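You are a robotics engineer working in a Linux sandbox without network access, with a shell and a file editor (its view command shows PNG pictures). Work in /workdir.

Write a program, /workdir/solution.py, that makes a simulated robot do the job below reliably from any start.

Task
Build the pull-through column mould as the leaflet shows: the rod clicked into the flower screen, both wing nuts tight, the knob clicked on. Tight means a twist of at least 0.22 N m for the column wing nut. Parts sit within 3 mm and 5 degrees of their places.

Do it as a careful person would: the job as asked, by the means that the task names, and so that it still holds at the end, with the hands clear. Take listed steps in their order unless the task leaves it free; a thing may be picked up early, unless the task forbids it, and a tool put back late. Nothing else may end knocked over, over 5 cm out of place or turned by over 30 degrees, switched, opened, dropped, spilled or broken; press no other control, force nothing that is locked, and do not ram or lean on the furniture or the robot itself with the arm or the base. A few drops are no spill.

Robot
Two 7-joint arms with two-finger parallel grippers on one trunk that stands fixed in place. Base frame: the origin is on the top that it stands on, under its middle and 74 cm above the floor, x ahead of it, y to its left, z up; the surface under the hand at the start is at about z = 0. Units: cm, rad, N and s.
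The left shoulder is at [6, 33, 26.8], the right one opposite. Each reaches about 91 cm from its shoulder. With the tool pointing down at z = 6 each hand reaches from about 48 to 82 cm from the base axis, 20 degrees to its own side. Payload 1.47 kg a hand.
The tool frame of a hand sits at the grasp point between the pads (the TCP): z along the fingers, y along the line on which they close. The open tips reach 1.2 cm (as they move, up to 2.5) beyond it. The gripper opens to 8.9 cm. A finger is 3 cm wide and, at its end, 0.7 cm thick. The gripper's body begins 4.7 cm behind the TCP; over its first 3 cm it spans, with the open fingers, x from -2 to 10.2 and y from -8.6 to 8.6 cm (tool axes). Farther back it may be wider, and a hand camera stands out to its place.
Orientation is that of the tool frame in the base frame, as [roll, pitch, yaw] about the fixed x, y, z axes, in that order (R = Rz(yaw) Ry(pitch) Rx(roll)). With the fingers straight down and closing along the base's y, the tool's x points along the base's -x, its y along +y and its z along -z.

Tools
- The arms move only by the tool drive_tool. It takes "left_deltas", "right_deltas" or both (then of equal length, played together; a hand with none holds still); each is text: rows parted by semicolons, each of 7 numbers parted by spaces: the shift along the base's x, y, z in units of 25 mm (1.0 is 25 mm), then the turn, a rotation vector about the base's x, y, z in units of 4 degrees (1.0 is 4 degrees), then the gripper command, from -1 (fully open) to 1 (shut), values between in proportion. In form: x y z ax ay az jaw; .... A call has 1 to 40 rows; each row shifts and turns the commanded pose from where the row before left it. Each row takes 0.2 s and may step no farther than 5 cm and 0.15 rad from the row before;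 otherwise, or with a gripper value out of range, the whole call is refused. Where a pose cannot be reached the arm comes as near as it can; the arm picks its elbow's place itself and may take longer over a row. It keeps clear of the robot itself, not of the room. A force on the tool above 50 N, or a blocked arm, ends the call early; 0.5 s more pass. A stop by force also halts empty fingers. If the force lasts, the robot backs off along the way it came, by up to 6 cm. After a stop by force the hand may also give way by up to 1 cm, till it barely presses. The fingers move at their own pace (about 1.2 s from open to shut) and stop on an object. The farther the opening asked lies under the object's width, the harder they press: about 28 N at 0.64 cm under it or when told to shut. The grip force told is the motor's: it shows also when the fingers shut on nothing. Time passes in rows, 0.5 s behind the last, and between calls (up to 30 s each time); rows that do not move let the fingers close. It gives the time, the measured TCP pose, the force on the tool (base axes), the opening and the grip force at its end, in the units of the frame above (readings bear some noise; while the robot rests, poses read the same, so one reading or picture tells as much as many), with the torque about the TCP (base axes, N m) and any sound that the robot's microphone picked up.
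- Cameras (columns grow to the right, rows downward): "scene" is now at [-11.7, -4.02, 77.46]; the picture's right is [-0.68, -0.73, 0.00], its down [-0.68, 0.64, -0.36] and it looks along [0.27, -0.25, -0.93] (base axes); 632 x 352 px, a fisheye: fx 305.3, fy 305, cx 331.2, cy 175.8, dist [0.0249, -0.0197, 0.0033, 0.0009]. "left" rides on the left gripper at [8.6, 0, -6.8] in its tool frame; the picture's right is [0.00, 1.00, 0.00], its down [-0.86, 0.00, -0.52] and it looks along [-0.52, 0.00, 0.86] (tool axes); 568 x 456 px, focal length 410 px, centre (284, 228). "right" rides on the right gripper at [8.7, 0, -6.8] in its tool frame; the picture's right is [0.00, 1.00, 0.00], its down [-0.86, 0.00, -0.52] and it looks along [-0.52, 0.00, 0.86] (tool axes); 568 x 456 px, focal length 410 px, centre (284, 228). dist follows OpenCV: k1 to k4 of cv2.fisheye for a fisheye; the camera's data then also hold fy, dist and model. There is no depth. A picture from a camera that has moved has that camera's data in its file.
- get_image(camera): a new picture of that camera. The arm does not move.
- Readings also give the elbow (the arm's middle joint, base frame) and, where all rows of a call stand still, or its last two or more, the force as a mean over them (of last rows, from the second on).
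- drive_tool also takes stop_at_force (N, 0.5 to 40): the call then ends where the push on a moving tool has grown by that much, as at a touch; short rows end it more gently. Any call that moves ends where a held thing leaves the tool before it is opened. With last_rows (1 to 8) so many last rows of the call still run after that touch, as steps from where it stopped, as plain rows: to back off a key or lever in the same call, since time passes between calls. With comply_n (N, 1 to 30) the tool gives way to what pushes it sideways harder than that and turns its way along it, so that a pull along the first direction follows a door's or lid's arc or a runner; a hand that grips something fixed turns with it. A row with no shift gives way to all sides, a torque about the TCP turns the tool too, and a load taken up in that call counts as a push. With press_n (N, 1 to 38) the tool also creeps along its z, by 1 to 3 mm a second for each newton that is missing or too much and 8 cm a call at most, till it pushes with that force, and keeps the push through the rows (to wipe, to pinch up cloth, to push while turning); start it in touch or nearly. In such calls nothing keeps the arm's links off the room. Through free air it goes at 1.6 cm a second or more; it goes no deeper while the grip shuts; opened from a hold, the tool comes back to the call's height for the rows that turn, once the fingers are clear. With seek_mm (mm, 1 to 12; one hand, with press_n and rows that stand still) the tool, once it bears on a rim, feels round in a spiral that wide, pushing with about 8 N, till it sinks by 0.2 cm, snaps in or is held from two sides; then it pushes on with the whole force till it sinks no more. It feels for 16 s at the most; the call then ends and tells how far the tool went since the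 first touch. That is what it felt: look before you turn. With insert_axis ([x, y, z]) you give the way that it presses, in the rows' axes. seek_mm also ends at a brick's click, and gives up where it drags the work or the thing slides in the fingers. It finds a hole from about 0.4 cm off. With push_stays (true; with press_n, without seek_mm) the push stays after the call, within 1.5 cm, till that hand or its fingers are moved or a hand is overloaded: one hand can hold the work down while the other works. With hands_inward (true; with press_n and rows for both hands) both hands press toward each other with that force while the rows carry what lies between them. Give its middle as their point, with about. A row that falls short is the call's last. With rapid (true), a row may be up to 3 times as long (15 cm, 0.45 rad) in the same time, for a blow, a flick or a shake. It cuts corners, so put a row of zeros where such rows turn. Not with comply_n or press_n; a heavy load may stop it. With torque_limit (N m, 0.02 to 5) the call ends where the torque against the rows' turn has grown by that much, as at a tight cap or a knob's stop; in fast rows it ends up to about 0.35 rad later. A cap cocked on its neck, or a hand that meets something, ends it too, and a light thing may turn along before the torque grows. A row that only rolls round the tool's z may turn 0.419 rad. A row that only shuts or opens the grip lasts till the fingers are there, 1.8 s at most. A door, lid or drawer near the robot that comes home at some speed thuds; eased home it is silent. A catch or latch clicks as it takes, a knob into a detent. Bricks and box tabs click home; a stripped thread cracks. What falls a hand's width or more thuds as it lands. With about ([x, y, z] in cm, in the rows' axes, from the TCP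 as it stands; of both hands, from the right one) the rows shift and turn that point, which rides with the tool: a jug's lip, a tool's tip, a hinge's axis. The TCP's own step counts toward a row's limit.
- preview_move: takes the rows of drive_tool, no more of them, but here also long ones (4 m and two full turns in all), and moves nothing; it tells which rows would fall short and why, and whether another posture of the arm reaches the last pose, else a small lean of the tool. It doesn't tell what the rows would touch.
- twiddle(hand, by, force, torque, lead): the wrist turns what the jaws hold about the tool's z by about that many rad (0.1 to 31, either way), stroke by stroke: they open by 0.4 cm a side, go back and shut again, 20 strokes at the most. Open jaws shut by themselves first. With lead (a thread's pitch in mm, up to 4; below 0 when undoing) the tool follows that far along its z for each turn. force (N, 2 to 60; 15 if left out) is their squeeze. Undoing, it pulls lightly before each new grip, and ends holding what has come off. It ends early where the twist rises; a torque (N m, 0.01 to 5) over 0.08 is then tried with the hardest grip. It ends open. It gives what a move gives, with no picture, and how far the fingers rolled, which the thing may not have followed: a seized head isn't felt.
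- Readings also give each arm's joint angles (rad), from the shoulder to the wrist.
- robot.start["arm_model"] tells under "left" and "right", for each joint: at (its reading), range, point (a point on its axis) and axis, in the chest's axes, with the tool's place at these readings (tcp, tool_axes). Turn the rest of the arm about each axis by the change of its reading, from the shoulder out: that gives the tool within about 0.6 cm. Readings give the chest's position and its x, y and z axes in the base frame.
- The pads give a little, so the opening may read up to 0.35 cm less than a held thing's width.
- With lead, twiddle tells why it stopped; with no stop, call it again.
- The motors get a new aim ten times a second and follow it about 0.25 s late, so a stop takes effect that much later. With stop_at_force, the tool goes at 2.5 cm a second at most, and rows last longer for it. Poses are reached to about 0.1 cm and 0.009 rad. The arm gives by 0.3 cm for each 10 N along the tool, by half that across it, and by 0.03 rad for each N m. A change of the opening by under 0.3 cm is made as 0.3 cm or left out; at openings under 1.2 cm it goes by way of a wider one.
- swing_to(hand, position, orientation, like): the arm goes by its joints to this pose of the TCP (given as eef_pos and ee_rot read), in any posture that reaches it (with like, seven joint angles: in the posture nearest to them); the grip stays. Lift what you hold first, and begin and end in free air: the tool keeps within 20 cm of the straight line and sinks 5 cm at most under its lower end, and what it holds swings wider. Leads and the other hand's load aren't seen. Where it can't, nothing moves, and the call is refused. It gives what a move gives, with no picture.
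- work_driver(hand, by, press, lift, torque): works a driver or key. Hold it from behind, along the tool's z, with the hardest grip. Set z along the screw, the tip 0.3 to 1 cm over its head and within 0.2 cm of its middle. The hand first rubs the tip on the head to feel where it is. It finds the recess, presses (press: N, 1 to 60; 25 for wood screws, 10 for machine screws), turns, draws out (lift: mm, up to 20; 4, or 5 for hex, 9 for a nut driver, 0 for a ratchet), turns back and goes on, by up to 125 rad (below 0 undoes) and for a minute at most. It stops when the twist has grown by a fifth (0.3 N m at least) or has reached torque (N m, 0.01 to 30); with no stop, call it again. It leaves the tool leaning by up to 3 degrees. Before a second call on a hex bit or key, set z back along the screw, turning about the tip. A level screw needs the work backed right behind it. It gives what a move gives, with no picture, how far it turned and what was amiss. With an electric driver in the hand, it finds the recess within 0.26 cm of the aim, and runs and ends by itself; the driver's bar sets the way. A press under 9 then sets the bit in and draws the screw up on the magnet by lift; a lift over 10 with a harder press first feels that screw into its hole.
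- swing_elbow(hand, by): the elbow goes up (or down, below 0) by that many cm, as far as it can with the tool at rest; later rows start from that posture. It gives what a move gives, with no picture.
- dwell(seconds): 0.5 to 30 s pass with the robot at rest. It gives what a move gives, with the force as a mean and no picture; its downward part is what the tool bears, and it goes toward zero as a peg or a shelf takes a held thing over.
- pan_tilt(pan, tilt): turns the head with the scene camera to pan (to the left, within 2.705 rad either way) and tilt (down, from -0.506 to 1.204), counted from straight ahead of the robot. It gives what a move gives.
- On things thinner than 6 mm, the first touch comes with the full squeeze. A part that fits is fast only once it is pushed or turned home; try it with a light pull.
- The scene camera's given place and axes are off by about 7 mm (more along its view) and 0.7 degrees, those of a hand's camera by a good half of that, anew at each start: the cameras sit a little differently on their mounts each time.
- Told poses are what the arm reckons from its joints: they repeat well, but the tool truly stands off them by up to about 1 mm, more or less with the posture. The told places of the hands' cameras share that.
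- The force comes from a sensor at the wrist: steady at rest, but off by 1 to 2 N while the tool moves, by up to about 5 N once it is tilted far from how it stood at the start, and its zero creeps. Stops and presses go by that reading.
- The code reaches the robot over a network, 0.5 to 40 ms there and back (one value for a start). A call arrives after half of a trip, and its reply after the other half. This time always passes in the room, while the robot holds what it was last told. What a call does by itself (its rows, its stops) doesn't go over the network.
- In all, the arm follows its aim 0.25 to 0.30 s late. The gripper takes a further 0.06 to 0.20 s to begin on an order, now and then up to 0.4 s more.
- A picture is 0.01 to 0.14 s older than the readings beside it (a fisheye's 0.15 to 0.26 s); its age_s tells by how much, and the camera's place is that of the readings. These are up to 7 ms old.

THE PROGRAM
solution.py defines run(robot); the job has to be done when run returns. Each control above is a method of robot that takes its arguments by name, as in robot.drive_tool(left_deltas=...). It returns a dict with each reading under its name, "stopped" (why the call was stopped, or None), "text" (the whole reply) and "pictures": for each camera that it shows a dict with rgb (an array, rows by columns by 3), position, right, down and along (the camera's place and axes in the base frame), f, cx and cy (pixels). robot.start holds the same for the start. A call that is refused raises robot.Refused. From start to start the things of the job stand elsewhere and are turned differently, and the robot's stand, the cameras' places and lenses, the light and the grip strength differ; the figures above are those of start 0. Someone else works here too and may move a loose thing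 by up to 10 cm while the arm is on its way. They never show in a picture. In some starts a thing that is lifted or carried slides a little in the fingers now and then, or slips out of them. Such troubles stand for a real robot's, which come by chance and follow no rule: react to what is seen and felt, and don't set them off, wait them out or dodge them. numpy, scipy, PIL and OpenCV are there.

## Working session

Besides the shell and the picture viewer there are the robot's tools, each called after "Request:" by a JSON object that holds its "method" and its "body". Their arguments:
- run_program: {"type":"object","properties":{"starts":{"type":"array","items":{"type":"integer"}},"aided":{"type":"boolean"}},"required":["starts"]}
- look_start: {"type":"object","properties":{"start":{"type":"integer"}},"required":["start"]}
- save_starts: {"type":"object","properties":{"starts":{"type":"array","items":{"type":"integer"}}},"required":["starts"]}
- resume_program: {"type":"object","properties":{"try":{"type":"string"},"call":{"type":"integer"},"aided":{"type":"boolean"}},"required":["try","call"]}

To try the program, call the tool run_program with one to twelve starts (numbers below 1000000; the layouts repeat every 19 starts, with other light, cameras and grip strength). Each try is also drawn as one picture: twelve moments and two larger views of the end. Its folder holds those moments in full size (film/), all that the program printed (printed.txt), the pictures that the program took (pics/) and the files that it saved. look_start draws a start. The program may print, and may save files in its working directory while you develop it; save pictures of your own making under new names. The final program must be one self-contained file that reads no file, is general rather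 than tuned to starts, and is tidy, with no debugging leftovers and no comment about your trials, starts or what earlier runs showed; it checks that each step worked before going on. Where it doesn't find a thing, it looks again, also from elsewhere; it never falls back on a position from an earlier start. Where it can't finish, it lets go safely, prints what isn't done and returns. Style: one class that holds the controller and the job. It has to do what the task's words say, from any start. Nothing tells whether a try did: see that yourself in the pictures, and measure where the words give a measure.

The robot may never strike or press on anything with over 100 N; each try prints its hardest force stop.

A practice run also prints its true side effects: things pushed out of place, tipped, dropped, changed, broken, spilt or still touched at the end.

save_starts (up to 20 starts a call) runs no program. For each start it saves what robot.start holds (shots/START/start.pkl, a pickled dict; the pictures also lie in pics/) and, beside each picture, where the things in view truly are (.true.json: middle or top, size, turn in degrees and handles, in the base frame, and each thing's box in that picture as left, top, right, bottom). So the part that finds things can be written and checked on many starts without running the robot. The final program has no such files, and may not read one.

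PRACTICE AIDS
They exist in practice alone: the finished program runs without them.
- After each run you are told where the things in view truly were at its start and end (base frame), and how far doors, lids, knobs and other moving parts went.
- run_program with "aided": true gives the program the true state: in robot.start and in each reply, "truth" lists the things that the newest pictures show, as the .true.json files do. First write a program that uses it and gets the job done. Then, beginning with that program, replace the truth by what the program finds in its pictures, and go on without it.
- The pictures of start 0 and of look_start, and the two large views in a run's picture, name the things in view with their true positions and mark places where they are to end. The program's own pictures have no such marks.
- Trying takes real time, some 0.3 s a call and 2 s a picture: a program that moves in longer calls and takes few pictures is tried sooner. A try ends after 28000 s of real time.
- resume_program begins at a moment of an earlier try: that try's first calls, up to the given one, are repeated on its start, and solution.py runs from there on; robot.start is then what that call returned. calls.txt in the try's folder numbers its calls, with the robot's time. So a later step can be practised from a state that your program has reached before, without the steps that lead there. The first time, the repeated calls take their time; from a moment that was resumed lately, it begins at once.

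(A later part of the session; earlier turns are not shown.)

View /workdir/dev/m.png

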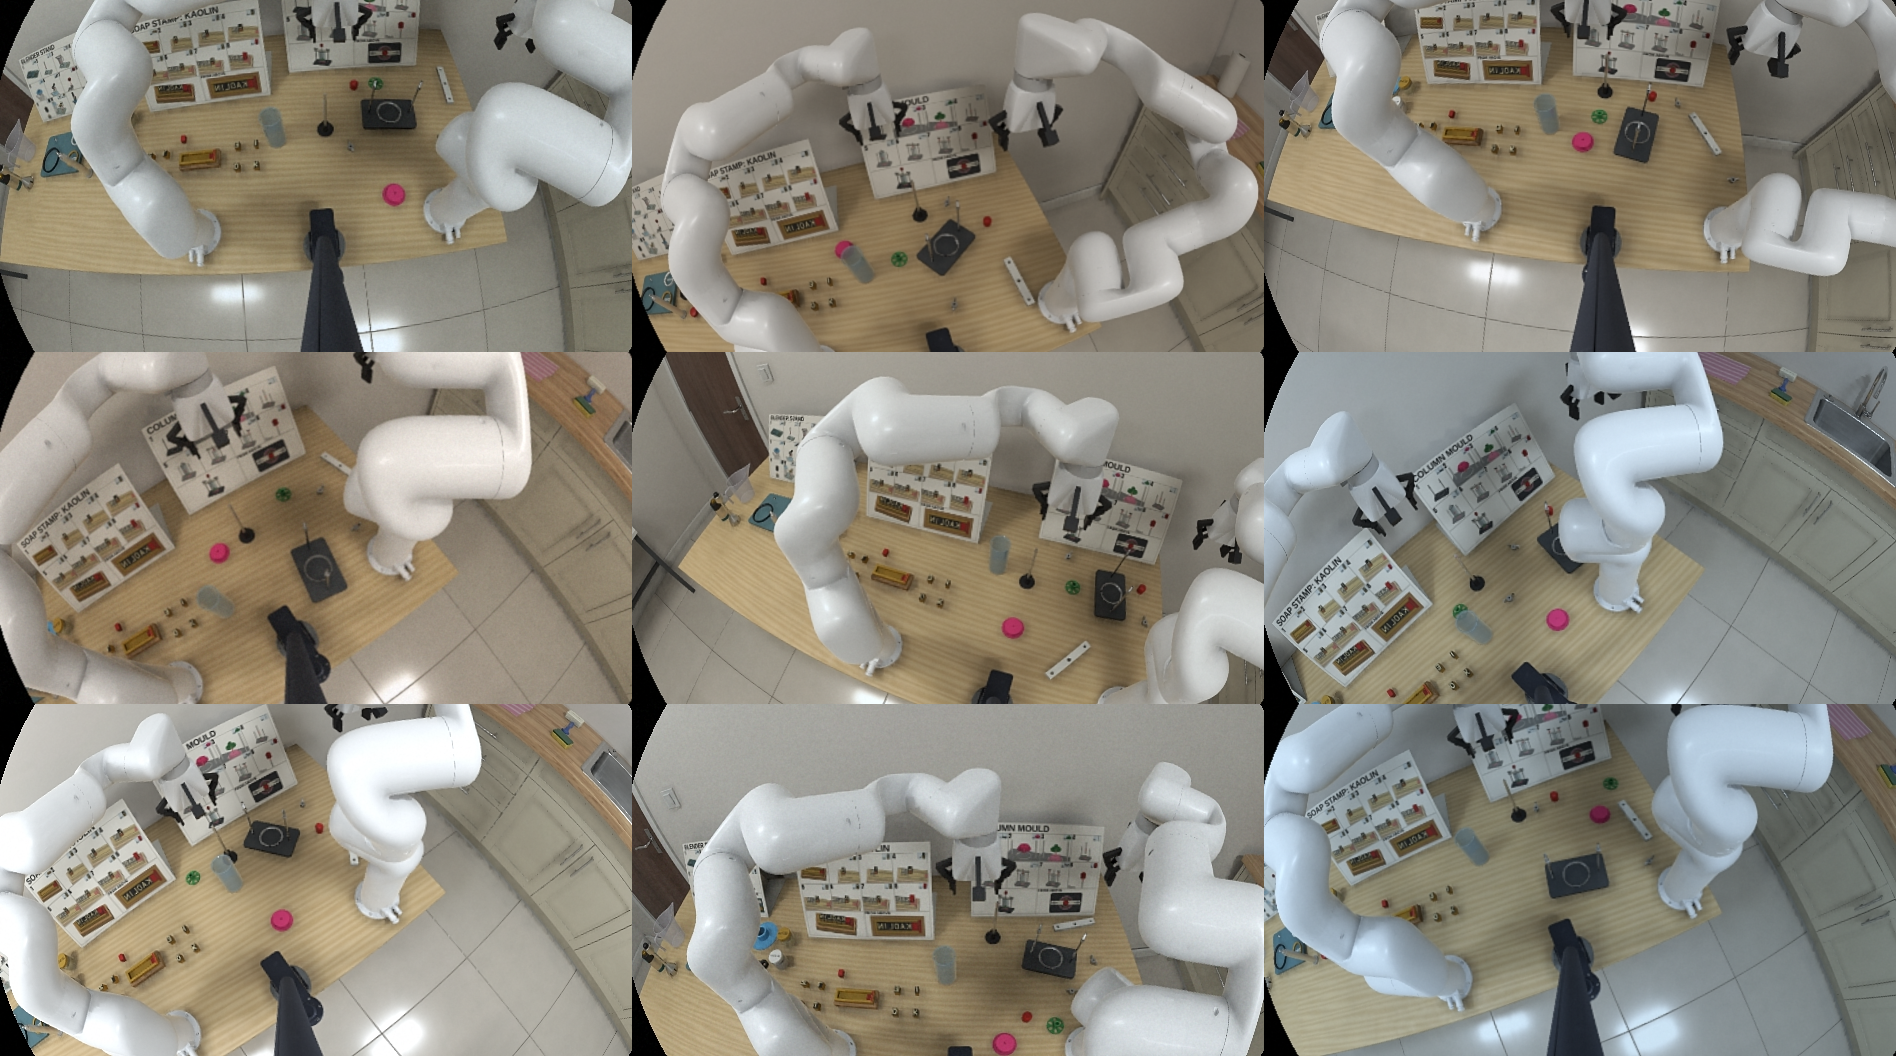

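```bash
cd /workdir && python3 -c "
import json
for s in range(19):
    t=json.load(open(f'shots/{s}/pics/000_scene.true.json'))['things']
    print(s,[(o['centre'],o['yaw']) for o in t if 'nut' in o['name']])
"
cat > dev/lib0.py <<'E'
import numpy as np, pickle, json
from scipy.spatial.transform import Rotation as Rot
def rz(a): return Rot.from_euler('z',a).as_matrix()
def ry(a): return Rot.from_euler('y',a).as_matrix()
def rx(a): return Rot.from_euler('x',a).as_matrix()
DOWN=np.diag([-1.,1.,-1.])
def down(yaw=0.,lean=0.): return rz(np.radians(yaw))@ry(-np.radians(lean))@DOWN
class B:
    def __init__(s,robot):
        s.r=robot; s.o=robot.start; s.jaw={'left':-1.,'right':-1.}; s.n=0
    def pos(s,h): return np.array(s.o[h+'_eef_pos'],float)
    def rot(s,h): return Rot.from_euler('xyz',s.o[h+'_ee_rot']).as_matrix()
    def rep(s,h,tag=''):
        o=s.o
        print(tag,h,'t',o['time'],'p',o[h+'_eef_pos'],'r',o[h+'_ee_rot'],'F',o[h+'_force'],'T',o[h+'_ft_torque'],'w',o[h+'_width'],'g',o[h+'_gripper_force'],'stop',o['stopped'],o.get('sound',''))
    def rows(s,h,rows,**k):
        txt='; '.join(' '.join(f'{v:.5f}' for v in r) for r in rows)
        s.o=s.r.drive_tool(**{h+'_deltas':txt},**k); return s.o
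    def move(s,h,p=None,R=None,step=3.0,astep=0.13,still=0,**k):
        p0=s.pos(h); R0=s.rot(h)
        d=np.zeros(3) if p is None else np.array(p,float)-p0
        w=np.zeros(3) if R is None else Rot.from_matrix(R@R0.T).as_rotvec()
        n=int(max(1,np.ceil(np.linalg.norm(d)/step),np.ceil(np.linalg.norm(w)/astep)))
        rows=[list(d/n/2.5)+list(np.degrees(w)/n/4)+[s.jaw[h]]]*n+[[0]*6+[s.jaw[h]]]*still
        for i in range(0,len(rows),40):
            s.rows(h,rows[i:i+40],**k)
            if s.o['stopped']: break
        return s.o
    def grip(s,h,w,n=1):
        s.jaw[h]=float(np.clip(1-2*w/8.9,-1,1)); return s.rows(h,[[0]*6+[s.jaw[h]]]*n)
    def pic(s,c):
        o=s.r.get_image(camera=c); s.last=o; return o['pictures'][c]
    def look(s,h,target,dist,yaw,elev):
        """camera looks at target from dist, heading yaw, looking down by elev deg"""
        R=down(yaw,58.9-elev); along=R@np.array([-.5164,0,.8564])
        s.move(h,np.array(target)-dist*along-R@np.array([8.65,0,-6.8]),R)
        return s.pic(h)
E
cat > dev/e1.py <<'E'
def run(robot):
    b=B(robot)
    print(robot.start.keys()); print(robot.start.get('truth'))
    print([a for a in dir(robot) if not a.startswith('_')])
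    b.move('left',[38,-4,36]); print(b.o['text']); print(b.o.keys(), b.o['pictures'].keys())
    b.move('right',[36,-58,36])
    b.look('left',[58.5,-25,13],42,0,35); print(b.last['text'],b.last.keys())
    for y in (-13,-25,-36):
        b.look('left',[60.5,y,18],22,0,33)
    for y in (-36,-25,-13):
        b.look('left',[56.5,y,8.5],28,0,45)
    b.rep('left')
E
cat dev/lib0.py dev/e1.py > solution.py
```

```text
0 [([19.4, -32.5, 1.0], -132.0)]
1 [([26.7, -36.3, 1.0], -150.0)]
2 [([46.9, -13.2, 1.0], 148.0), ([14.7, -6.0, 1.0], -23.0)]
3 [([20.4, -35.9, 1.0], -84.0), ([43.7, -20.0, 1.0], 19.0)]
4 [([33.1, -28.3, 1.0], 115.0), ([17.3, -29.9, 1.0], 95.0)]
5 [([50.3, -11.8, 1.0], 150.0), ([32.8, -38.9, 1.0], 23.0)]
6 [([37.9, -22.7, 1.0], 35.0), ([26.1, -10.8, 1.0], -98.0)]
7 [([45.6, -34.8, 1.0], 149.0)]
8 [([23.1, -31.5, 1.0], -96.0), ([32.2, -40.5, 1.0], 16.0)]
9 [([44.8, -5.2, 1.0], -16.0)]
10 [([33.5, -53.8, 1.0], 1.0), ([19.8, -33.8, 1.0], -173.0)]
11 [([39.8, -21.4, 1.0], 51.0), ([50.2, -20.8, 1.0], -64.0)]
12 [([37.8, -43.8, 1.0], 51.0)]
13 [([44.7, -34.8, 1.0], 119.0), ([45.8, -24.6, 1.0], -172.0)]
14 [([42.4, -20.1, 1.0], 47.0), ([24.4, -32.3, 1.0], 49.0)]
15 [([48.0, -32.3, 1.0], 96.0)]
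16 [([18.8, -15.7, 1.0], -118.0), ([30.4, -27.7, 1.0], 41.0)]
17 [([31.5, -31.3, 1.0], -3.0), ([20.1, -14.0, 1.0], 111.0)]
18 [([41.5, -21.0, 1.0], -48.0)]
```

Request:
{"method": "run_program", "body": {"starts": [0], "aided": true}}

```text
start 0: the program ran to its end; ended at 13 s after 16 calls; force stops 0; side effects: none; picture: runs/002_start0/film.png
truly, at the start (base frame, cm): column mould base middle [38.9, -21.6, 8.5], turned -66.0 degrees; silicone end plug middle [14.7, -19.4, 1.0], turned 129.0 degrees; flower screen middle [24.1, -10.0, 1.1], turned 160.0 degrees; mould tube middle [38.2, 9.7, 6.0], turned -138.0 degrees; guide bar middle [39.7, -39.1, 0.6], turned -5.0 degrees; pull rod middle [38.5, -3.7, 9.0], turned -62.0 degrees; pull knob middle [50.2, -24.6, 1.4], turned -151.0 degrees; column wing nut middle [19.4, -32.5, 1.0], turned -132.0 degrees; rod rest middle [38.5, -3.7, 1.8], turned -62.0 degrees; letter i block middle [29.8, 16.5, 1.2], turned -90.0 degrees; column mould leaflet middle [63.2, -25.2, 13.3], turned -90.0 degrees; letter k block middle [23.3, 16.5, 1.2], turned 90.0 degrees; letter e block middle [29.8, 22.0, 1.2], turned -90.0 degrees; letter o block middle [23.3, 22.0, 1.2], turned -90.0 degrees
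truly, at the end (base frame, cm): column mould base middle [38.9, -21.6, 8.5], turned -66.0 degrees; silicone end plug middle [14.7, -19.4, 1.0], turned 129.0 degrees; flower screen middle [24.1, -10.0, 1.1], turned 160.0 degrees; mould tube middle [38.2, 9.7, 6.0], turned -138.0 degrees; guide bar middle [39.7, -39.1, 0.6], turned -5.0 degrees; pull rod middle [38.5, -3.7, 9.0], turned -62.0 degrees; pull knob middle [50.2, -24.6, 1.4], turned -151.0 degrees; column wing nut middle [28.5, -40.4, 1.0], turned -168.0 degrees; column wing nut middle [19.4, -32.5, 1.0], turned -132.0 degrees; column mould leaflet middle [63.2, -25.2, 13.3], turned -90.0 degrees; rod rest middle [38.5, -3.7, 1.8], turned -62.0 degrees; letter i block middle [29.8, 16.5, 1.2], turned -90.0 degrees; letter k block middle [23.3, 16.5, 1.2], turned 90.0 degrees; letter e block middle [29.8, 22.0, 1.2], turned -90.0 degrees
name': 'pull knob', 'centre': [50.2, -24.6, 1.4], 'size': [2.7, 2.7, 2.8], 'yaw': -151.0, 'tilt': 0, 'foot_top_z': [0.0, 2.8]}, {'name': 'column wing nut', 'centre': [19.4, -32.5, 1.0], 'size': [3.8, 1.6, 2.0], 'yaw': -132.0, 'tilt': 0, 'foot_top_z': [0.0, 2.0]}, {'name': 'rod rest', 'centre': [38.5, -3.7, 1.8], 'size': [4.8, 4.8, 3.5], 'yaw': -62.0, 'tilt': 0, 'foot_top_z': [0.0, 3.5]}, {'name': 'letter i block', 'centre': [29.8, 16.5, 1.2], 'size': [1.0, 2.0, 2.4], 'yaw': -90.0, 'tilt': 0, 'foot_top_z': [0.0, 2.5]}, {'name': 'column mould leaflet', 'centre': [63.2, -25.2, 13.3], 'size': [42.0, 19.3, 26.5], 'yaw': -90.0, 'tilt': 0, 'foot_top_z': [0.0, 26.5]}, {'name': 'letter k block', 'centre': [23.3, 16.5, 1.2], 'size': [1.4, 2.0, 2.4], 'yaw': 90.0, 'tilt': 0, 'foot_top_z': [0.0, 2.5]}, {'name': 'letter e block', 'centre': [29.8, 22.0, 1.2], 'size': [1.4, 2.0, 2.4], 'yaw':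 -90.0, 'tilt': 0, 'foot_top_z': [0.0, 2.5]}, {'name': 'letter o block', 'centre': [23.3, 22.0, 1.2], 'size': [1.4, 2.0, 2.4], 'yaw': -90.0, 'tilt': 0, 'foot_top_z': [0.0, 2.5]}]
['Refused', 'start']
time: 1.1
left_eef_pos: [37.96, -3.94, 36.05]
left_ee_rot: [-3.142, 0.0, 3.142]
left_force: [0.4, 0.0, -0.2]
left_ft_torque: [0.0, 0.06, 0.0]
left_width: 8.88
left_gripper_force: 0.1
left_joint angles: [0.754, 0.042, 0.106, 1.613, -0.005, 1.487, -2.279]
left_elbow: [10.31, 28.2, 55.9]
right_eef_pos: [40.02, -50.08, 29.86]
right_ee_rot: [-3.141, 0.0, 3.142]
right_force: [0.0, 0.0, 0.0]
right_ft_torque: [0.0, 0.0, 0.0]
right_width: 8.88
right_gripper_force: 0.1
right_joint angles: [-1.094, -0.394, 0.529, 2.169, 0.201, 1.323, 2.491]
right_elbow: [5.1, -25.49, 55.61]
left joints allow a turn about the tool's z of: [0.698, -5.236]
chest position: [-0.01, -0.0, 26.79]
chest axes: [[1.0, 0.0, 0.0], [0.0, 1.0, 0.0], [0.0, 0.0, 1.0]]
head pan, tilt: [-0.75, 1.201]
dict_keys(['stopped', 'text', 'time', 'left_eef_pos', 'left_ee_rot', 'left_force', 'left_ft_torque', 'left_width', 'left_gripper_force', 'left_joint angles', 'left_elbow', 'right_eef_pos', 'right_ee_rot', 'right_force', 'right_ft_torque', 'right_width', 'right_gripper_force', 'right_joint angles', 'right_elbow', "left joints allow a turn about the tool's z of", 'chest position', 'chest axes', 'head pan, tilt', 'truth', 'pictures']) dict_keys([])
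taken dict_keys(['stopped', 'text', 'taken', 'truth', 'pictures'])
 left t 13.0 p [46.78, -12.96, 23.7] r [-3.14, 0.241, -3.135] F [-0.1, 0.5, 0.2] T [-0.07, -0.03, -0.01] w 8.88 g 0.0 stop None
```

```bash
cd /workdir && ls -R runs/002_start0 | head -70; cat runs/002_start0/calls.txt | cut -c1-150; cat > dev/mont.py <<'E'
import sys,glob
from PIL import Image, ImageDraw
# usage: mont.py cols scale rot files...
cols=int(sys.argv[1]); sc=float(sys.argv[2]); rot=int(sys.argv[3]); fs=sys.argv[4:]
ims=[Image.open(f).convert('RGB').rotate(rot,expand=True) for f in fs]
ims=[i.resize((int(i.width*sc),int(i.height*sc)),Image.LANCZOS) for i in ims]
w=max(i.width for i in ims); h=max(i.height for i in ims)
W=Image.new('RGB',(w*cols,h*((len(ims)+cols-1)//cols)))
for k,i in enumerate(ims):
    ImageDraw.Draw(i).text((2,2),fs[k].split('/')[-1],fill=(255,255,0))
    W.paste(i,(w*(k%cols),h*(k//cols)))
W.save('/workdir/dev/m.png')
E
python3 dev/mont.py 3 1 180 $(ls runs/002_start0/pics/*left.png | tail -6)
```

```text
runs/002_start0:
calls.txt
film
film.png
pics
printed.txt
solution.py

runs/002_start0/film:
00_0s.png
01_0s.png
02_7s.png
03_7s.png
04_7s.png
05_7s.png
06_13s.png
07_13s.png
08_13s.png
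09_13s.png
10_13s.png
11_13s.png

runs/002_start0/pics:
000_left.json
000_left.png
000_right.json
000_right.png
000_scene.json
000_scene.png
004_left.json
004_left.png
007_left.json
007_left.png
009_left.json
009_left.png
011_left.json
011_left.png
013_left.json
013_left.png
015_left.json
015_left.png
018_left.json
018_left.png
1 1.1 s drive_tool
2 2.5 s drive_tool
3 4.6 s drive_tool
4 4.6 s get_image
5 6.8 s drive_tool
6 6.8 s get_image
7 8.3 s drive_tool
8 8.3 s get_image
9 9.3 s drive_tool
10 9.3 s get_image
11 10.1 s drive_tool
12 10.1 s get_image
13 11.3 s drive_tool
14 11.3 s get_image
15 13.0 s drive_tool
16 13.0 s get_image
```

View /workdir/dev/m.png

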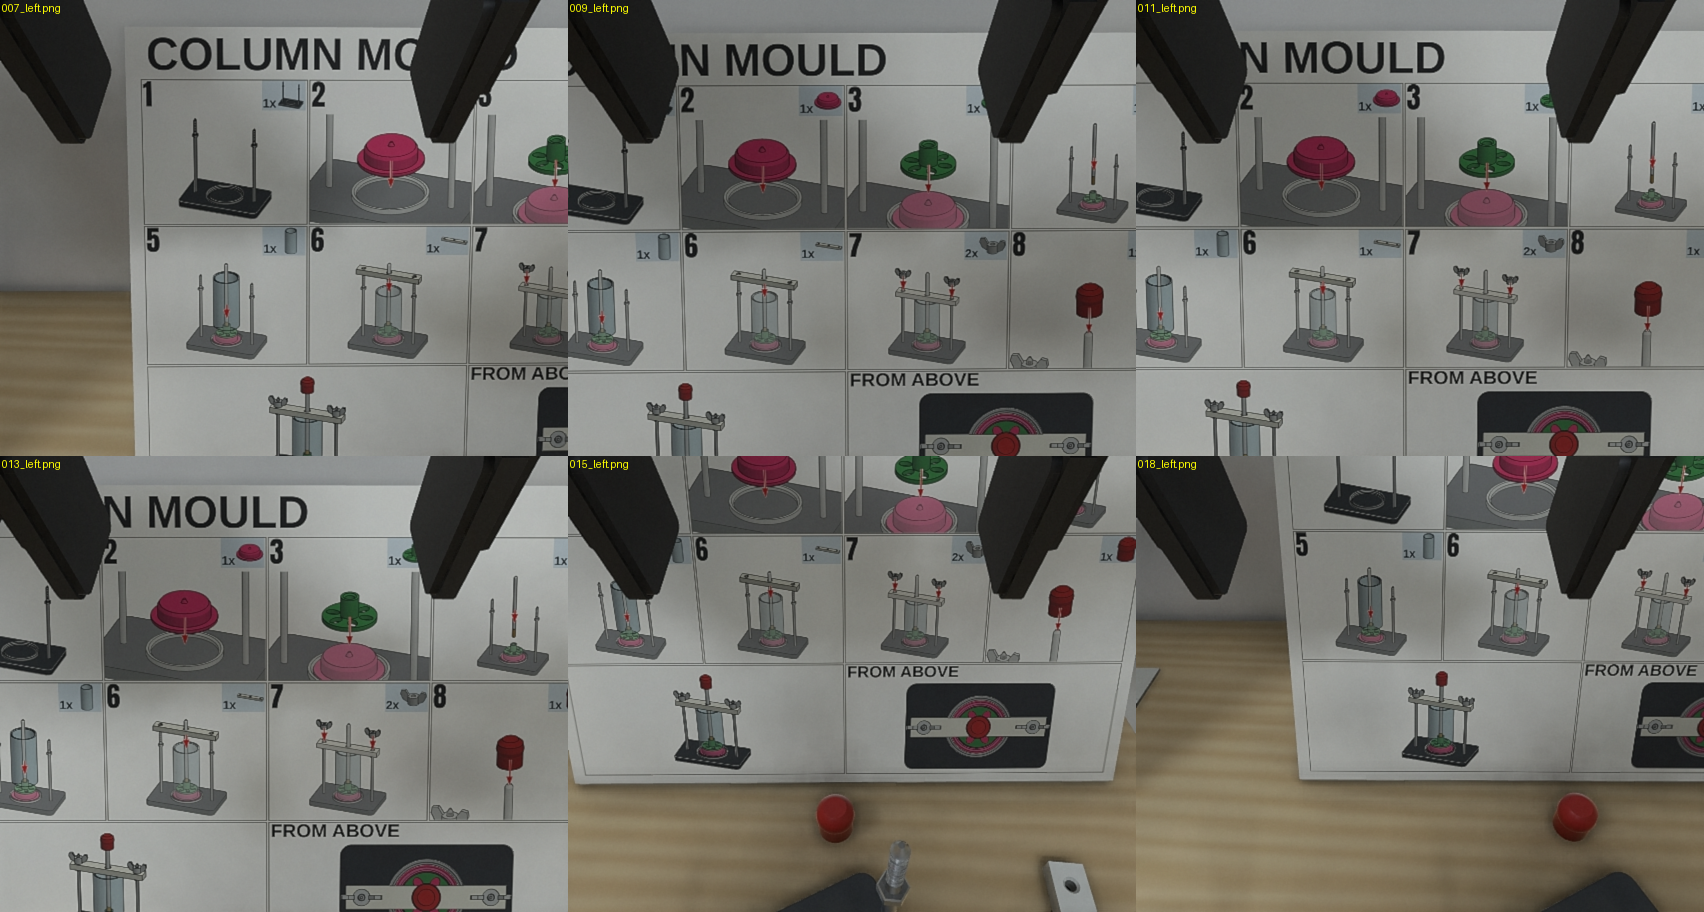

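```bash
cd /workdir && cat > dev/e1.py <<'E'
def run(robot):
    b=B(robot)
    def over(h,x,y,z,yaw=0,hi=27):
        p=b.pos(h); b.move(h,[p[0],p[1],hi]); b.move(h,[x,y,hi],down(yaw)); b.move(h,[x,y,z],down(yaw)); b.rep(h); print(b.o[h+'_joint angles']); b.pic(h)
    over('right',39.7,-39.1,6,85)
    over('right',28.5,-40.4,4,90)
    b.move('right',None,down(15)); b.pic('right')
    b.move('right',[28,-40,30]); b.move('right',[20,-70,30],down(-60))
    over('left',38.5,-3.7,19.5,0)
    over('left',38.2,9.7,15,0)
    over('left',24.1,-10,4.5,-90)
    over('left',14.7,-19.4,4.5,-90)
    over('left',38.9,-21.6,20,24)
    b.move('left',[38.9-5,-21.6-2.2,20]); b.pic('left')
    over('left',38.9+6*0.407,-21.6-6*0.914,19,24)
    b.move('left',[30,-10,27])
    b.look('left',[38.9,-21.6,12],20,-30,25)
    b.look('left',[38.9-6*0.407,-21.6+6*0.914,15.5],13,-30,25)
    b.move('left',[28,-4,24])
    b.look('left',[38.5,-3.7,10],22,0,28)
E
cat dev/lib0.py dev/e1.py > solution.py
```

```text
(no output)
```

Request:
{"method": "run_program", "body": {"starts": [0]}}

```text
start 0: the program ran to its end; ended at 50 s after 46 calls; force stops 0; side effects: none; picture: runs/003_start0/film.png
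truly, at the start (base frame, cm): column mould base middle [38.9, -21.6, 8.5], turned -66.0 degrees; silicone end plug middle [14.7, -19.4, 1.0], turned 129.0 degrees; flower screen middle [24.1, -10.0, 1.1], turned 160.0 degrees; mould tube middle [38.2, 9.7, 6.0], turned -138.0 degrees; guide bar middle [39.7, -39.1, 0.6], turned -5.0 degrees; pull rod middle [38.5, -3.7, 9.0], turned -62.0 degrees; pull knob middle [50.2, -24.6, 1.4], turned -151.0 degrees; column wing nut middle [19.4, -32.5, 1.0], turned -132.0 degrees; rod rest middle [38.5, -3.7, 1.8], turned -62.0 degrees; letter i block middle [29.8, 16.5, 1.2], turned -90.0 degrees; column mould leaflet middle [63.2, -25.2, 13.3], turned -90.0 degrees; letter k block middle [23.3, 16.5, 1.2], turned 90.0 degrees; letter e block middle [29.8, 22.0, 1.2], turned -90.0 degrees; letter o block middle [23.3, 22.0, 1.2], turned -90.0 degrees
truly, at the end (base frame, cm): column mould base middle [38.9, -21.6, 8.5], turned -66.0 degrees; silicone end plug middle [14.7, -19.4, 1.0], turned 129.0 degrees; flower screen middle [24.1, -10.0, 1.1], turned 160.0 degrees; mould tube middle [38.2, 9.7, 6.0], turned -138.0 degrees; guide bar middle [39.7, -39.1, 0.6], turned -5.0 degrees; pull rod middle [38.5, -3.7, 9.0], turned -62.0 degrees; pull knob middle [50.2, -24.6, 1.4], turned -151.0 degrees; column wing nut middle [19.4, -32.5, 1.0], turned -132.0 degrees; rod rest middle [38.5, -3.7, 1.8], turned -62.0 degrees; letter i block middle [29.8, 16.5, 1.2], turned -90.0 degrees; letter k block middle [23.3, 16.5, 1.2], turned 90.0 degrees; letter e block middle [29.8, 22.0, 1.2], turned -90.0 degrees; letter o block middle [23.3, 22.0, 1.2], turned -90.0 degrees; column mould leaflet middle [63.2, -25.2, 13.3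], turned -90.0 degrees; stamp holder middle [26.8, 33.5, 1.8], turned -90.0 degrees
 right t 5.8 p [39.76, -39.15, 6.02] r [-3.14, 0.009, -1.653] F [-0.2, 0.1, 0.1] T [-0.01, -0.05, 0.0] w 8.88 g 0.0 stop None 
[-0.714, -0.094, 0.546, 2.697, 0.115, 0.529, 1.384]
 right t 11.2 p [28.52, -40.41, 4.0] r [3.133, 0.0, -1.574] F [-0.7, 0.2, 0.1] T [-0.02, -0.1, 0.0] w 8.88 g 0.0 stop None 
[-0.604, -0.393, 0.393, 3.049, 0.316, 0.487, 1.052]
 left t 22.5 p [38.57, -3.67, 19.58] r [3.14, 0.0, 3.142] F [0.5, 0.2, 0.3] T [-0.03, 0.05, 0.01] w 8.88 g 0.1 stop None 
[0.745, 0.101, 0.103, 2.014, -0.012, 1.026, -2.288]
 left t 26.5 p [38.27, 9.63, 15.08] r [3.14, -0.002, 3.14] F [0.1, 0.0, -0.1] T [0.0, 0.01, 0.01] w 8.88 g 0.1 stop None 
[0.627, -0.129, 0.0, 2.421, 0.0, 0.852, -2.515]
 left t 33.3 p [24.07, -9.91, 4.49] r [-3.14, 0.0, 1.573] F [0.0, 0.0, -0.3] T [0.02, 0.02, 0.0] w 8.88 g 0.0 stop None 
[3.061, -1.054, -1.751, 2.159, -1.206, 1.155, -2.758]
 left t 37.5 p [19.95, -13.83, 26.36] r [3.14, 0.007, 1.573] F [-0.2, 0.1, 0.2] T [0.0, -0.04, 0.01] w 8.88 g 0.1 stop None 
[3.054, -0.483, -1.536, 1.871, -0.503, 1.316, -3.054]
 left t 39.7 p [21.01, -14.21, 27.06] r [3.138, 0.016, 1.677] F [-0.1, 0.0, -0.1] T [0.0, -0.01, 0.0] w 8.88 g 0.2 stop None 
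[3.061, -0.375, -1.613, 1.848, -0.396, 1.283, -3.049]
 left t 42.7 p [21.34, -14.31, 27.02] r [-3.14, 0.021, 1.695] F [0.2, 0.3, 0.0] T [-0.03, 0.05, 0.01] w 8.88 g 0.1 stop None 
[3.061, -0.44, -1.585, 1.841, -0.457, 1.3, -2.993]
```

```bash
cd /workdir && ls runs/003_start0/pics/*.png | tail -n +4 | xargs -n1 basename | tr '\n' ' '; python3 dev/mont.py 3 1 180 $(ls runs/003_start0/pics/*.png | tail -n +4 | head -6)
```

```text
005_right.png 010_right.png 012_right.png 020_left.png 024_left.png 030_left.png 034_left.png 039_left.png 041_left.png 045_left.png 049_left.png 051_left.png 055_left.png 
```

View /workdir/dev/m.png

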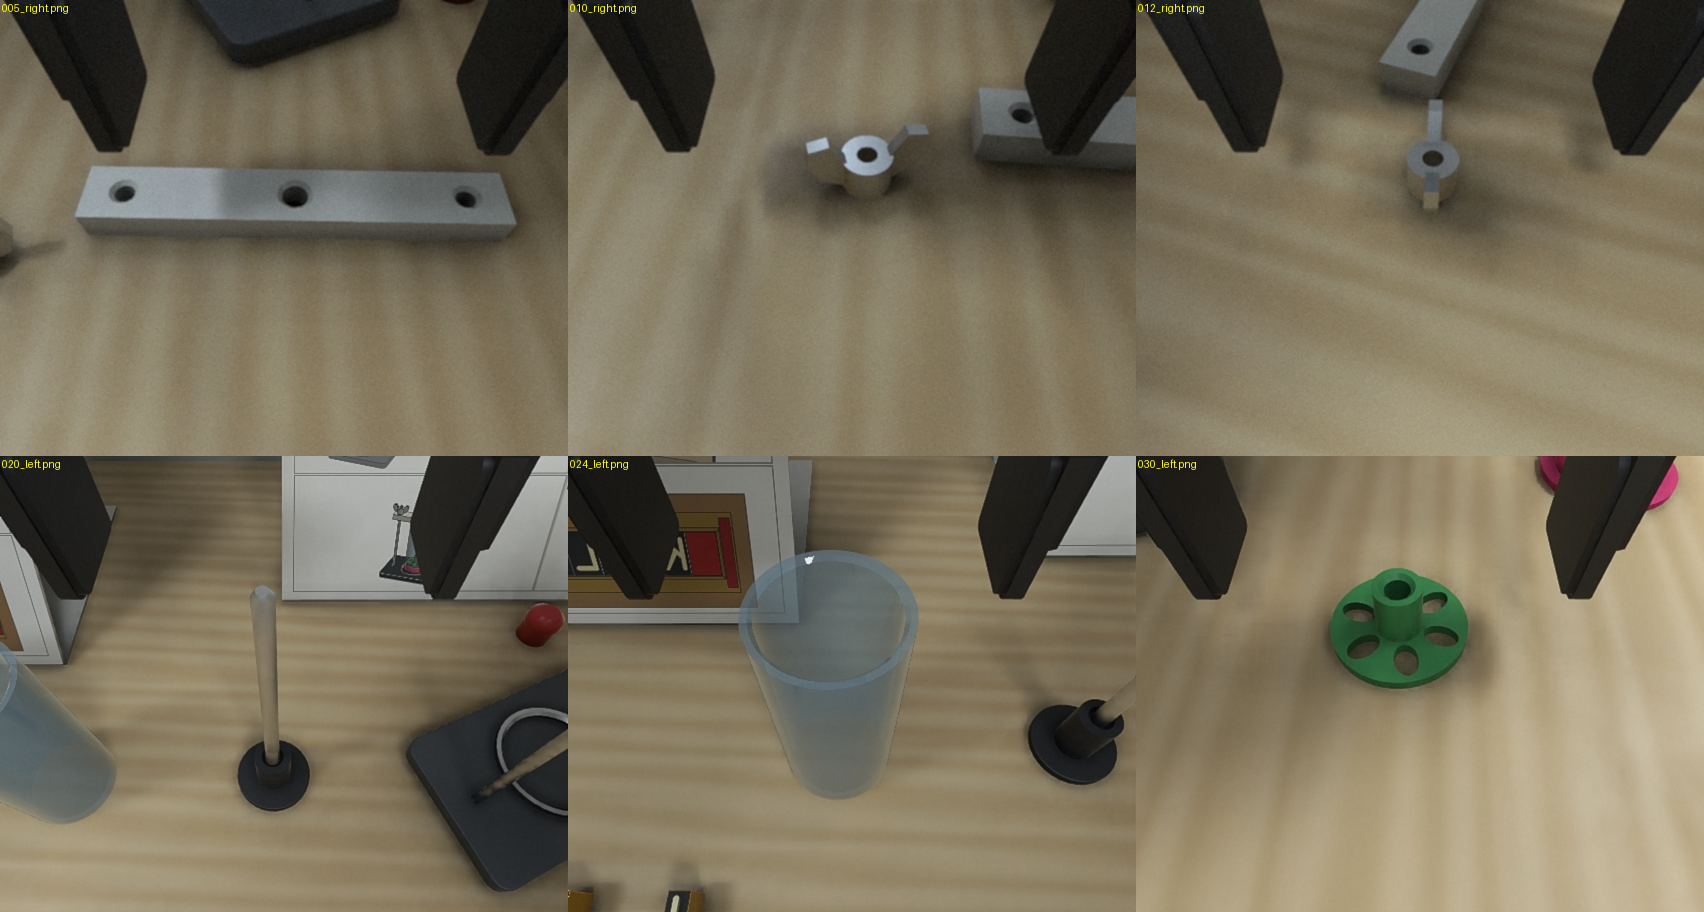

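```bash
cd /workdir && cat >> dev/lib0.py <<'E'
class Kin:
    def __init__(s,start,h):
        m=start['arm_model'][h]; c=np.array(start['chest position'])
        s.at=np.array(m['at']); s.lim=np.array(m['range']); s.P=np.array(m['point'])+c; s.A=np.array(m['axis']); s.A/=np.linalg.norm(s.A,axis=1)[:,None]
        s.tcp=np.array(m['tcp'])+c; s.R=Rot.from_matrix(np.array(m['tool_axes']).T).as_matrix(); s.h=h
    def fk(s,q):
        R=np.eye(3); t=np.zeros(3); P=[];A=[]
        for i in range(7):
            P.append(R@s.P[i]+t); A.append(R@s.A[i])
            Ri=Rot.from_rotvec(s.A[i]*(q[i]-s.at[i])).as_matrix()
            t=t+R@(s.P[i]-Ri@s.P[i]); R=R@Ri
        return R@s.tcp+t,R@s.R,np.array(P),np.array(A)
    def ik(s,p,R,q0,free=(0,1,3,4,5,6)):
        q=np.array(q0,float); free=list(free)
        for it in range(100):
            t,Rt,P,A=s.fk(q); e=np.r_[(p-t)/20,Rot.from_matrix(R@Rt.T).as_rotvec()]
            if np.linalg.norm(e)<1e-5: return q
            J=np.c_[np.cross(A,t-P)/20,A].T[:,free]
            d=J.T@np.linalg.solve(J@J.T+1e-4*np.eye(6),e); q[free]+=d*min(1,0.3/np.abs(d).max())
        return None
    def posture(s,p,R):
        d=np.array(p)-s.P[0]; a=np.arctan2(d[1],d[0])*s.A[0][2]
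        q=s.ik(np.array(p,float),R,[a,0,0,2,0,1,0])
        if q is not None: q[6]=(q[6]+np.pi)%(2*np.pi)-np.pi
        return q
def swing(b,h,p,R):
    q=Kin(b.r.start,h).posture(p,R)
    try:
        b.o=b.r.swing_to(hand=h,position=[float(v) for v in p],orientation=[float(v) for v in Rot.from_matrix(R).as_euler('xyz')],**({} if q is None else {'like':[float(v) for v in q]}))
        b.rep(h,'swing'); print('   want',None if q is None else q.round(2),'got',b.o[h+'_joint angles'])
    except b.r.Refused as e: print('refused',e)
def campose(target,dist,yaw,elev,flip=False):
    R=down(yaw,58.9-elev)
    if flip:
        a=R@np.array([-.5164,0,.8564]); R=Rot.from_rotvec(a*np.pi).as_matrix()@R
    along=R@np.array([-.5164,0,.8564])
    return np.array(target)-dist*along-R@np.array([8.65,0,-6.8]),R
E
cat > /tmp/t.py <<'E'
exec(open('/workdir/dev/lib0.py').read())
np.set_printoptions(precision=3,suppress=True)
for s in (0,5):
  d=pickle.load(open(f'/workdir/shots/{s}/start.pkl','rb'))
  for h in('left','right'):
    k=Kin(d,h); t,R,P,A=k.fk(np.zeros(7)); print(h,t,R.round(2).tolist(),'\n',np.c_[P,A] if s==0 else P[0])
for s in range(19):
  d=pickle.load(open(f'/workdir/shots/{s}/start.pkl','rb'))
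  print(s,d['chest position'],d['left_eef_pos'],np.round(d['left_joint angles'],1),d['right_eef_pos'],np.round(d['right_joint angles'],1),[d['pictures'][c]['f'] for c in('left','right','scene')])
E
python3 /tmp/t.py
cat > dev/e1.py <<'E'
def run(robot):
    b=B(robot)
    b.move('left',[38,-4,36]);
    swing(b,'left',*campose([32,-20,48],30,-90,15))
    out=[]
    for yaw in (0,45,90,135,180,225,270):
        swing(b,'right',[32,-20,40],down(yaw))
        out.append((b.pos('right'),b.rot('right'),b.pic('left')))
    b.grip('right',5.2)
    for yaw in (270,225,180,135,90,45):
        swing(b,'right',[32,-20,40],down(yaw))
        out.append((b.pos('right'),b.rot('right'),b.pic('left')))
    b.grip('right',1.0)
    for yaw in (90,):
        swing(b,'right',[32,-20,40],down(yaw))
        out.append((b.pos('right'),b.rot('right'),b.pic('left')))
    pickle.dump(out,open('grip.pkl','wb'))
E
cat dev/lib0.py dev/e1.py > solution.py
```

```text
left [ -4.094  33.    115.021] [[-1.0, -0.0, 0.0], [0.0, -1.0, 0.0], [0.0, 0.0, 1.0]] 
 [[  5.99   33.     26.79    0.      0.     -1.   ]
 [  5.99   33.     26.79   -0.      1.      0.   ]
 [  5.994  32.998  56.09   -0.     -0.     -1.   ]
 [ 11.241  33.001  56.094  -0.      1.      0.   ]
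 [  3.498  33.     90.345  -0.      0.     -1.   ]
 [  3.498  33.     90.345   0.      1.     -0.   ]
 [ -4.097  33.    100.041  -0.     -0.     -1.   ]]
right [ -4.124 -33.    115.012] [[-1.0, -0.0, -0.0], [0.0, -1.0, -0.0], [-0.0, -0.0, 1.0]] 
 [[  5.99  -33.     26.79    0.      0.      1.   ]
 [  5.99  -33.     26.79    0.      1.      0.   ]
 [  5.992 -32.996  56.097   0.     -0.      1.   ]
 [ 11.242 -32.997  56.092   0.      1.      0.   ]
 [  3.492 -32.999  90.335  -0.     -0.      1.   ]
 [  3.492 -32.999  90.335   0.      1.      0.   ]
 [ -4.118 -32.998 100.032  -0.     -0.      1.   ]]
left [ -4.075  32.989 115.003] [[-1.0, -0.0, 0.0], [0.0, -1.0, -0.0], [0.0, -0.0, 1.0]] 
 [ 6.01 32.99 26.78]
right [ -4.089 -33.01  115.024] [[-1.0, -0.0, -0.0], [0.0, -1.0, 0.0], [-0.0, 0.0, 1.0]] 
 [  6.01 -33.01  26.78]
0 [-0.01, -0.0, 26.79] [38.86, -4.3, 28.58] [ 0.8  0.1  0.1  1.8 -0.   1.3 -2.3] [40.02, -50.08, 29.86] [-1.1 -0.4  0.5  2.2  0.2  1.3  2.5] [409.6, 409.6, 305.3]
1 [0.01, 0.02, 26.8] [45.81, -6.53, 24.69] [ 0.7  0.3  0.1  1.6 -0.   1.2 -2.3] [35.4, -47.97, 33.17] [-1.  -0.6  0.4  2.2  0.2  1.5  2.5] [409.6, 409.6, 305.3]
2 [0.0, 0.01, 26.81] [52.89, 1.71, 29.08] [ 0.2  0.3  0.5  1.5 -0.1  1.4 -2.5] [35.59, -29.62, 33.54] [ 1.2 -0.9 -0.7  2.2 -0.5  1.7 -2.4] [409.6, 409.6, 305.3]
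3 [-0.01, -0.0, 26.79] [45.7, 7.06, 25.18] [ 0.5  0.   0.1  2.   0.   1.2 -2.6] [35.8, -29.4, 32.32] [ 1.2 -0.9 -0.7  2.3 -0.5  1.6 -2.4] [409.6, 409.6, 305.3]
4 [0.0, -0.0, 26.82] [38.52, -7.25, 32.49] [ 0.8  0.1  0.1  1.6 -0.   1.4 -2.2] [34.09, -47.68, 35.25] [-1.  -0.6  0.3  2.2  0.2  1.5  2.4] [409.6, 409.6, 305.3]
5 [0.01, -0.01, 26.78] [38.87, -4.93, 30.2] [ 0.8  0.1  0.1  1.7 -0.   1.3 -2.3] [44.04, -46.63, 27.49] [-1.3 -0.4  0.9  2.2  0.3  1.3  2.5] [409.6, 409.6, 305.3]
6 [-0.0, 0.0, 26.8] [46.28, -1.43, 31.29] [ 0.4  0.2  0.3  1.6 -0.1  1.4 -2.4] [36.51, -55.36, 33.87] [-0.9 -0.3  0.2  2.1  0.1  1.4  2.4] [409.6, 409.6, 305.3]
7 [-0.01, -0.0, 26.79] [46.1, -4.21, 22.35] [ 0.6  0.3  0.2  1.7 -0.   1.2 -2.4] [40.66, -49.55, 30.86] [-1.2 -0.4  0.6  2.1  0.2  1.4  2.5] [409.6, 409.6, 305.3]
8 [0.0, 0.01, 26.8] [38.94, -4.1, 27.86] [ 0.8  0.1  0.1  1.8 -0.   1.3 -2.3] [35.52, -38.66, 33.7] [-0.9 -0.7  0.5  2.3  0.3  1.5  2.6] [409.6, 409.6, 305.3]
9 [-0.01, -0.01, 26.8] [49.75, 0.6, 26.42] [ 0.3  0.2  0.4  1.6 -0.1  1.3 -2.4] [40.69, -49.52, 28.75] [-1.2 -0.4  0.6  2.2  0.2  1.3  2.5] [409.6, 409.6, 305.3]
10 [0.01, -0.0, 26.79] [46.26, -0.91, 34.53] [ 0.4  0.2  0.3  1.5 -0.1  1.5 -2.4] [6.88, -73.0, 35.24] [-1.5 -0.3 -0.   2.  -0.   1.4  1.6] [409.6, 409.6, 305.3]
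11 [-0.01, -0.0, 26.8] [53.37, 0.62, 28.3] [ 0.3  0.4  0.4  1.4 -0.1  1.4 -2.4] [36.6, -28.3, 34.15] [ 1.2 -0.8 -0.7  2.2 -0.5  1.7 -2.4] [409.6, 409.6, 305.3]
12 [-0.0, -0.02, 26.79] [38.7, -6.04, 34.06] [ 0.8  0.1  0.1  1.6 -0.   1.4 -2.3] [40.97, -49.27, 25.34] [-1.3 -0.4  0.7  2.3  0.3  1.2  2.4] [409.6, 409.6, 305.3]
13 [-0.01, -0.0, 26.8] [39.1, -2.87, 30.83] [ 0.7  0.   0.1  1.8 -0.   1.3 -2.3] [42.52, -48.68, 27.6] [-1.3 -0.4  0.8  2.2  0.3  1.3  2.5] [409.6, 409.6, 305.3]
14 [-0.01, -0.01, 26.8] [46.28, -0.43, 24.75] [ 0.5  0.2  0.2  1.8 -0.   1.2 -2.4] [39.01, -53.06, 35.3] [-1.1 -0.3  0.4  2.   0.1  1.5  2.5] [409.6, 409.6, 305.3]
15 [0.01, 0.01, 26.78] [38.63, -6.4, 33.88] [ 0.8  0.1  0.1  1.6 -0.   1.4 -2.3] [41.5, -46.7, 32.76] [-1.1 -0.4  0.6  2.1  0.2  1.4  2.6] [409.6, 409.6, 305.3]
16 [-0.0, -0.0, 26.82] [46.22, -1.29, 32.87] [ 0.4  0.2  0.3  1.5 -0.1  1.4 -2.4] [34.96, -40.37, 33.47] [-0.9 -0.7  0.4  2.3  0.3  1.5  2.6] [409.6, 409.6, 305.3]
17 [0.0, -0.0, 26.81] [45.92, -5.65, 22.3] [ 0.6  0.3  0.2  1.7 -0.1  1.2 -2.3] [40.06, -48.82, 31.82] [-1.2 -0.4  0.6  2.1  0.2  1.4  2.5] [409.6, 409.6, 305.3]
18 [0.01, 0.01, 26.82] [46.26, -1.39, 29.88] [ 0.5  0.2  0.2  1.6 -0.   1.3 -2.4] [45.17, -45.46, 26.37] [-1.3 -0.4  0.9  2.2  0.3  1.2  2.6] [409.6, 409.6, 305.3]
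```

Request:
{"method": "run_program", "body": {"starts": [0], "aided": true}}

```text
start 0: the program ran to its end; ended at 41 s after 32 calls; force stops 0; side effects: none; picture: runs/004_start0/film.png
truly, at the start (base frame, cm): column mould base middle [38.9, -21.6, 8.5], turned -66.0 degrees; silicone end plug middle [14.7, -19.4, 1.0], turned 129.0 degrees; flower screen middle [24.1, -10.0, 1.1], turned 160.0 degrees; mould tube middle [38.2, 9.7, 6.0], turned -138.0 degrees; guide bar middle [39.7, -39.1, 0.6], turned -5.0 degrees; pull rod middle [38.5, -3.7, 9.0], turned -62.0 degrees; pull knob middle [50.2, -24.6, 1.4], turned -151.0 degrees; column wing nut middle [19.4, -32.5, 1.0], turned -132.0 degrees; rod rest middle [38.5, -3.7, 1.8], turned -62.0 degrees; letter i block middle [29.8, 16.5, 1.2], turned -90.0 degrees; column mould leaflet middle [63.2, -25.2, 13.3], turned -90.0 degrees; letter k block middle [23.3, 16.5, 1.2], turned 90.0 degrees; letter e block middle [29.8, 22.0, 1.2], turned -90.0 degrees; letter o block middle [23.3, 22.0, 1.2], turned -90.0 degrees
truly, at the end (base frame, cm): column mould base middle [38.9, -21.6, 8.5], turned -66.0 degrees; silicone end plug middle [14.7, -19.4, 1.0], turned 129.0 degrees; flower screen middle [24.1, -10.0, 1.1], turned 160.0 degrees; mould tube middle [38.2, 9.7, 6.0], turned -138.0 degrees; guide bar middle [39.7, -39.1, 0.6], turned -5.0 degrees; pull rod middle [38.5, -3.7, 9.0], turned -62.0 degrees; pull knob middle [50.2, -24.6, 1.4], turned -151.0 degrees; column wing nut middle [28.5, -40.4, 1.0], turned -168.0 degrees; column wing nut middle [19.4, -32.5, 1.0], turned -132.0 degrees; rod rest middle [38.5, -3.7, 1.8], turned -62.0 degrees; column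 mould leaflet middle [63.2, -25.2, 13.3], turned -90.0 degrees
 want [ 0.46 -0.59  0.    2.08 -0.    1.66  1.25] got [0.466, -0.592, -0.002, 2.077, 0.0, 1.656, 1.248]
swing right t 25.0 p [32.0, -20.02, 39.93] r [-3.141, 0.002, 0.002] F [-0.2, 0.0, 0.0] T [0.01, -0.04, 0.01] w 8.88 g 0.0 stop None 
   want [ 0.46 -0.59  0.    2.08 -0.    1.66  0.46] got [0.447, -0.592, 0.01, 2.079, 0.007, 1.656, 0.454]
swing right t 26.7 p [31.98, -20.0, 39.96] r [3.142, 0.0, 0.787] F [-0.4, -0.3, -0.1] T [0.05, -0.08, 0.01] w 8.88 g 0.2 stop None 
   want [ 0.46 -0.59  0.    2.08 -0.    1.66 -0.32] got [0.468, -0.592, -0.003, 2.079, -0.002, 1.656, -0.321]
swing right t 28.3 p [31.98, -19.99, 39.94] r [3.142, 0.0, 1.571] F [-0.1, 0.0, -0.1] T [0.01, -0.03, 0.0] w 8.88 g 0.0 stop None 
   want [ 0.46 -0.59  0.    2.08 -0.    1.66 -1.11] got [0.482, -0.593, -0.01, 2.079, -0.007, 1.655, -1.1]
swing right t 30.4 p [31.98, -19.99, 39.94] r [3.142, 0.0, 1.571] F [-0.2, -0.1, 0.0] T [0.01, -0.04, 0.0] w 5.19 g 0.0 stop None 
   want [ 0.46 -0.59  0.    2.08 -0.    1.66 -1.11] got [0.482, -0.593, -0.01, 2.079, -0.007, 1.655, -1.1]
swing right t 32.0 p [32.02, -20.05, 39.93] r [3.142, 0.002, 0.784] F [-0.2, -0.2, 0.0] T [0.02, -0.04, 0.01] w 5.19 g 0.1 stop None 
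   want [ 0.46 -0.59  0.    2.08 -0.    1.66 -0.32] got [0.447, -0.592, 0.01, 2.079, 0.005, 1.655, -0.328]
swing right t 33.6 p [32.0, -20.02, 39.95] r [3.141, 0.0, -0.002] F [-0.4, 0.2, 0.0] T [-0.02, -0.07, 0.0] w 5.19 g 0.2 stop None 
   want [ 0.46 -0.59  0.    2.08 -0.    1.66  0.46] got [0.443, -0.592, 0.012, 2.079, 0.007, 1.656, 0.457]
swing right t 35.2 p [31.98, -19.98, 39.95] r [3.141, 0.0, -0.782] F [-0.2, 0.1, 0.0] T [-0.01, -0.04, 0.0] w 5.19 g 0.1 stop None 
   want [ 0.46 -0.59  0.    2.08 -0.    1.66  1.25] got [0.468, -0.592, -0.002, 2.079, -0.002, 1.655, 1.248]
swing right t 36.9 p [32.0, -19.99, 39.93] r [3.141, 0.0, -1.576] F [-0.3, 0.4, -0.1] T [-0.03, -0.05, 0.0] w 5.19 g 0.0 stop None 
   want [ 0.46 -0.59  0.    2.08 -0.    1.66  2.03] got [0.487, -0.592, -0.014, 2.079, -0.009, 1.655, 2.051]
swing right t 38.5 p [31.99, -19.98, 39.94] r [3.141, 0.0, -2.358] F [-0.2, 0.0, -0.2] T [0.0, -0.05, 0.0] w 5.19 g 0.0 stop None 
   want [ 0.46 -0.59  0.    2.08 -0.    1.66  2.82] got [0.405, -0.592, 0.038, 2.079, 0.021, 1.656, 2.798]
swing right t 41.4 p [32.01, -20.0, 39.93] r [-3.142, 0.0, -1.571] F [-0.2, 0.0, 0.1] T [0.01, -0.05, 0.0] w 1.04 g 0.1 stop None 
   want [ 0.46 -0.59  0.    2.08 -0.    1.66  2.03] got [0.496, -0.592, -0.021, 2.079, -0.012, 1.655, 2.049]
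```

```bash
cd /workdir && ls runs/004_start0; python3 dev/mont.py 4 0.8 180 $(ls runs/004_start0/pics/*.png | tail -n +4 | sed -n '1p;2p;3p;4p;5p;9p;12p;14p')
```

```text
calls.txt
film
film.png
grip.pkl
pics
printed.txt
solution.py
```

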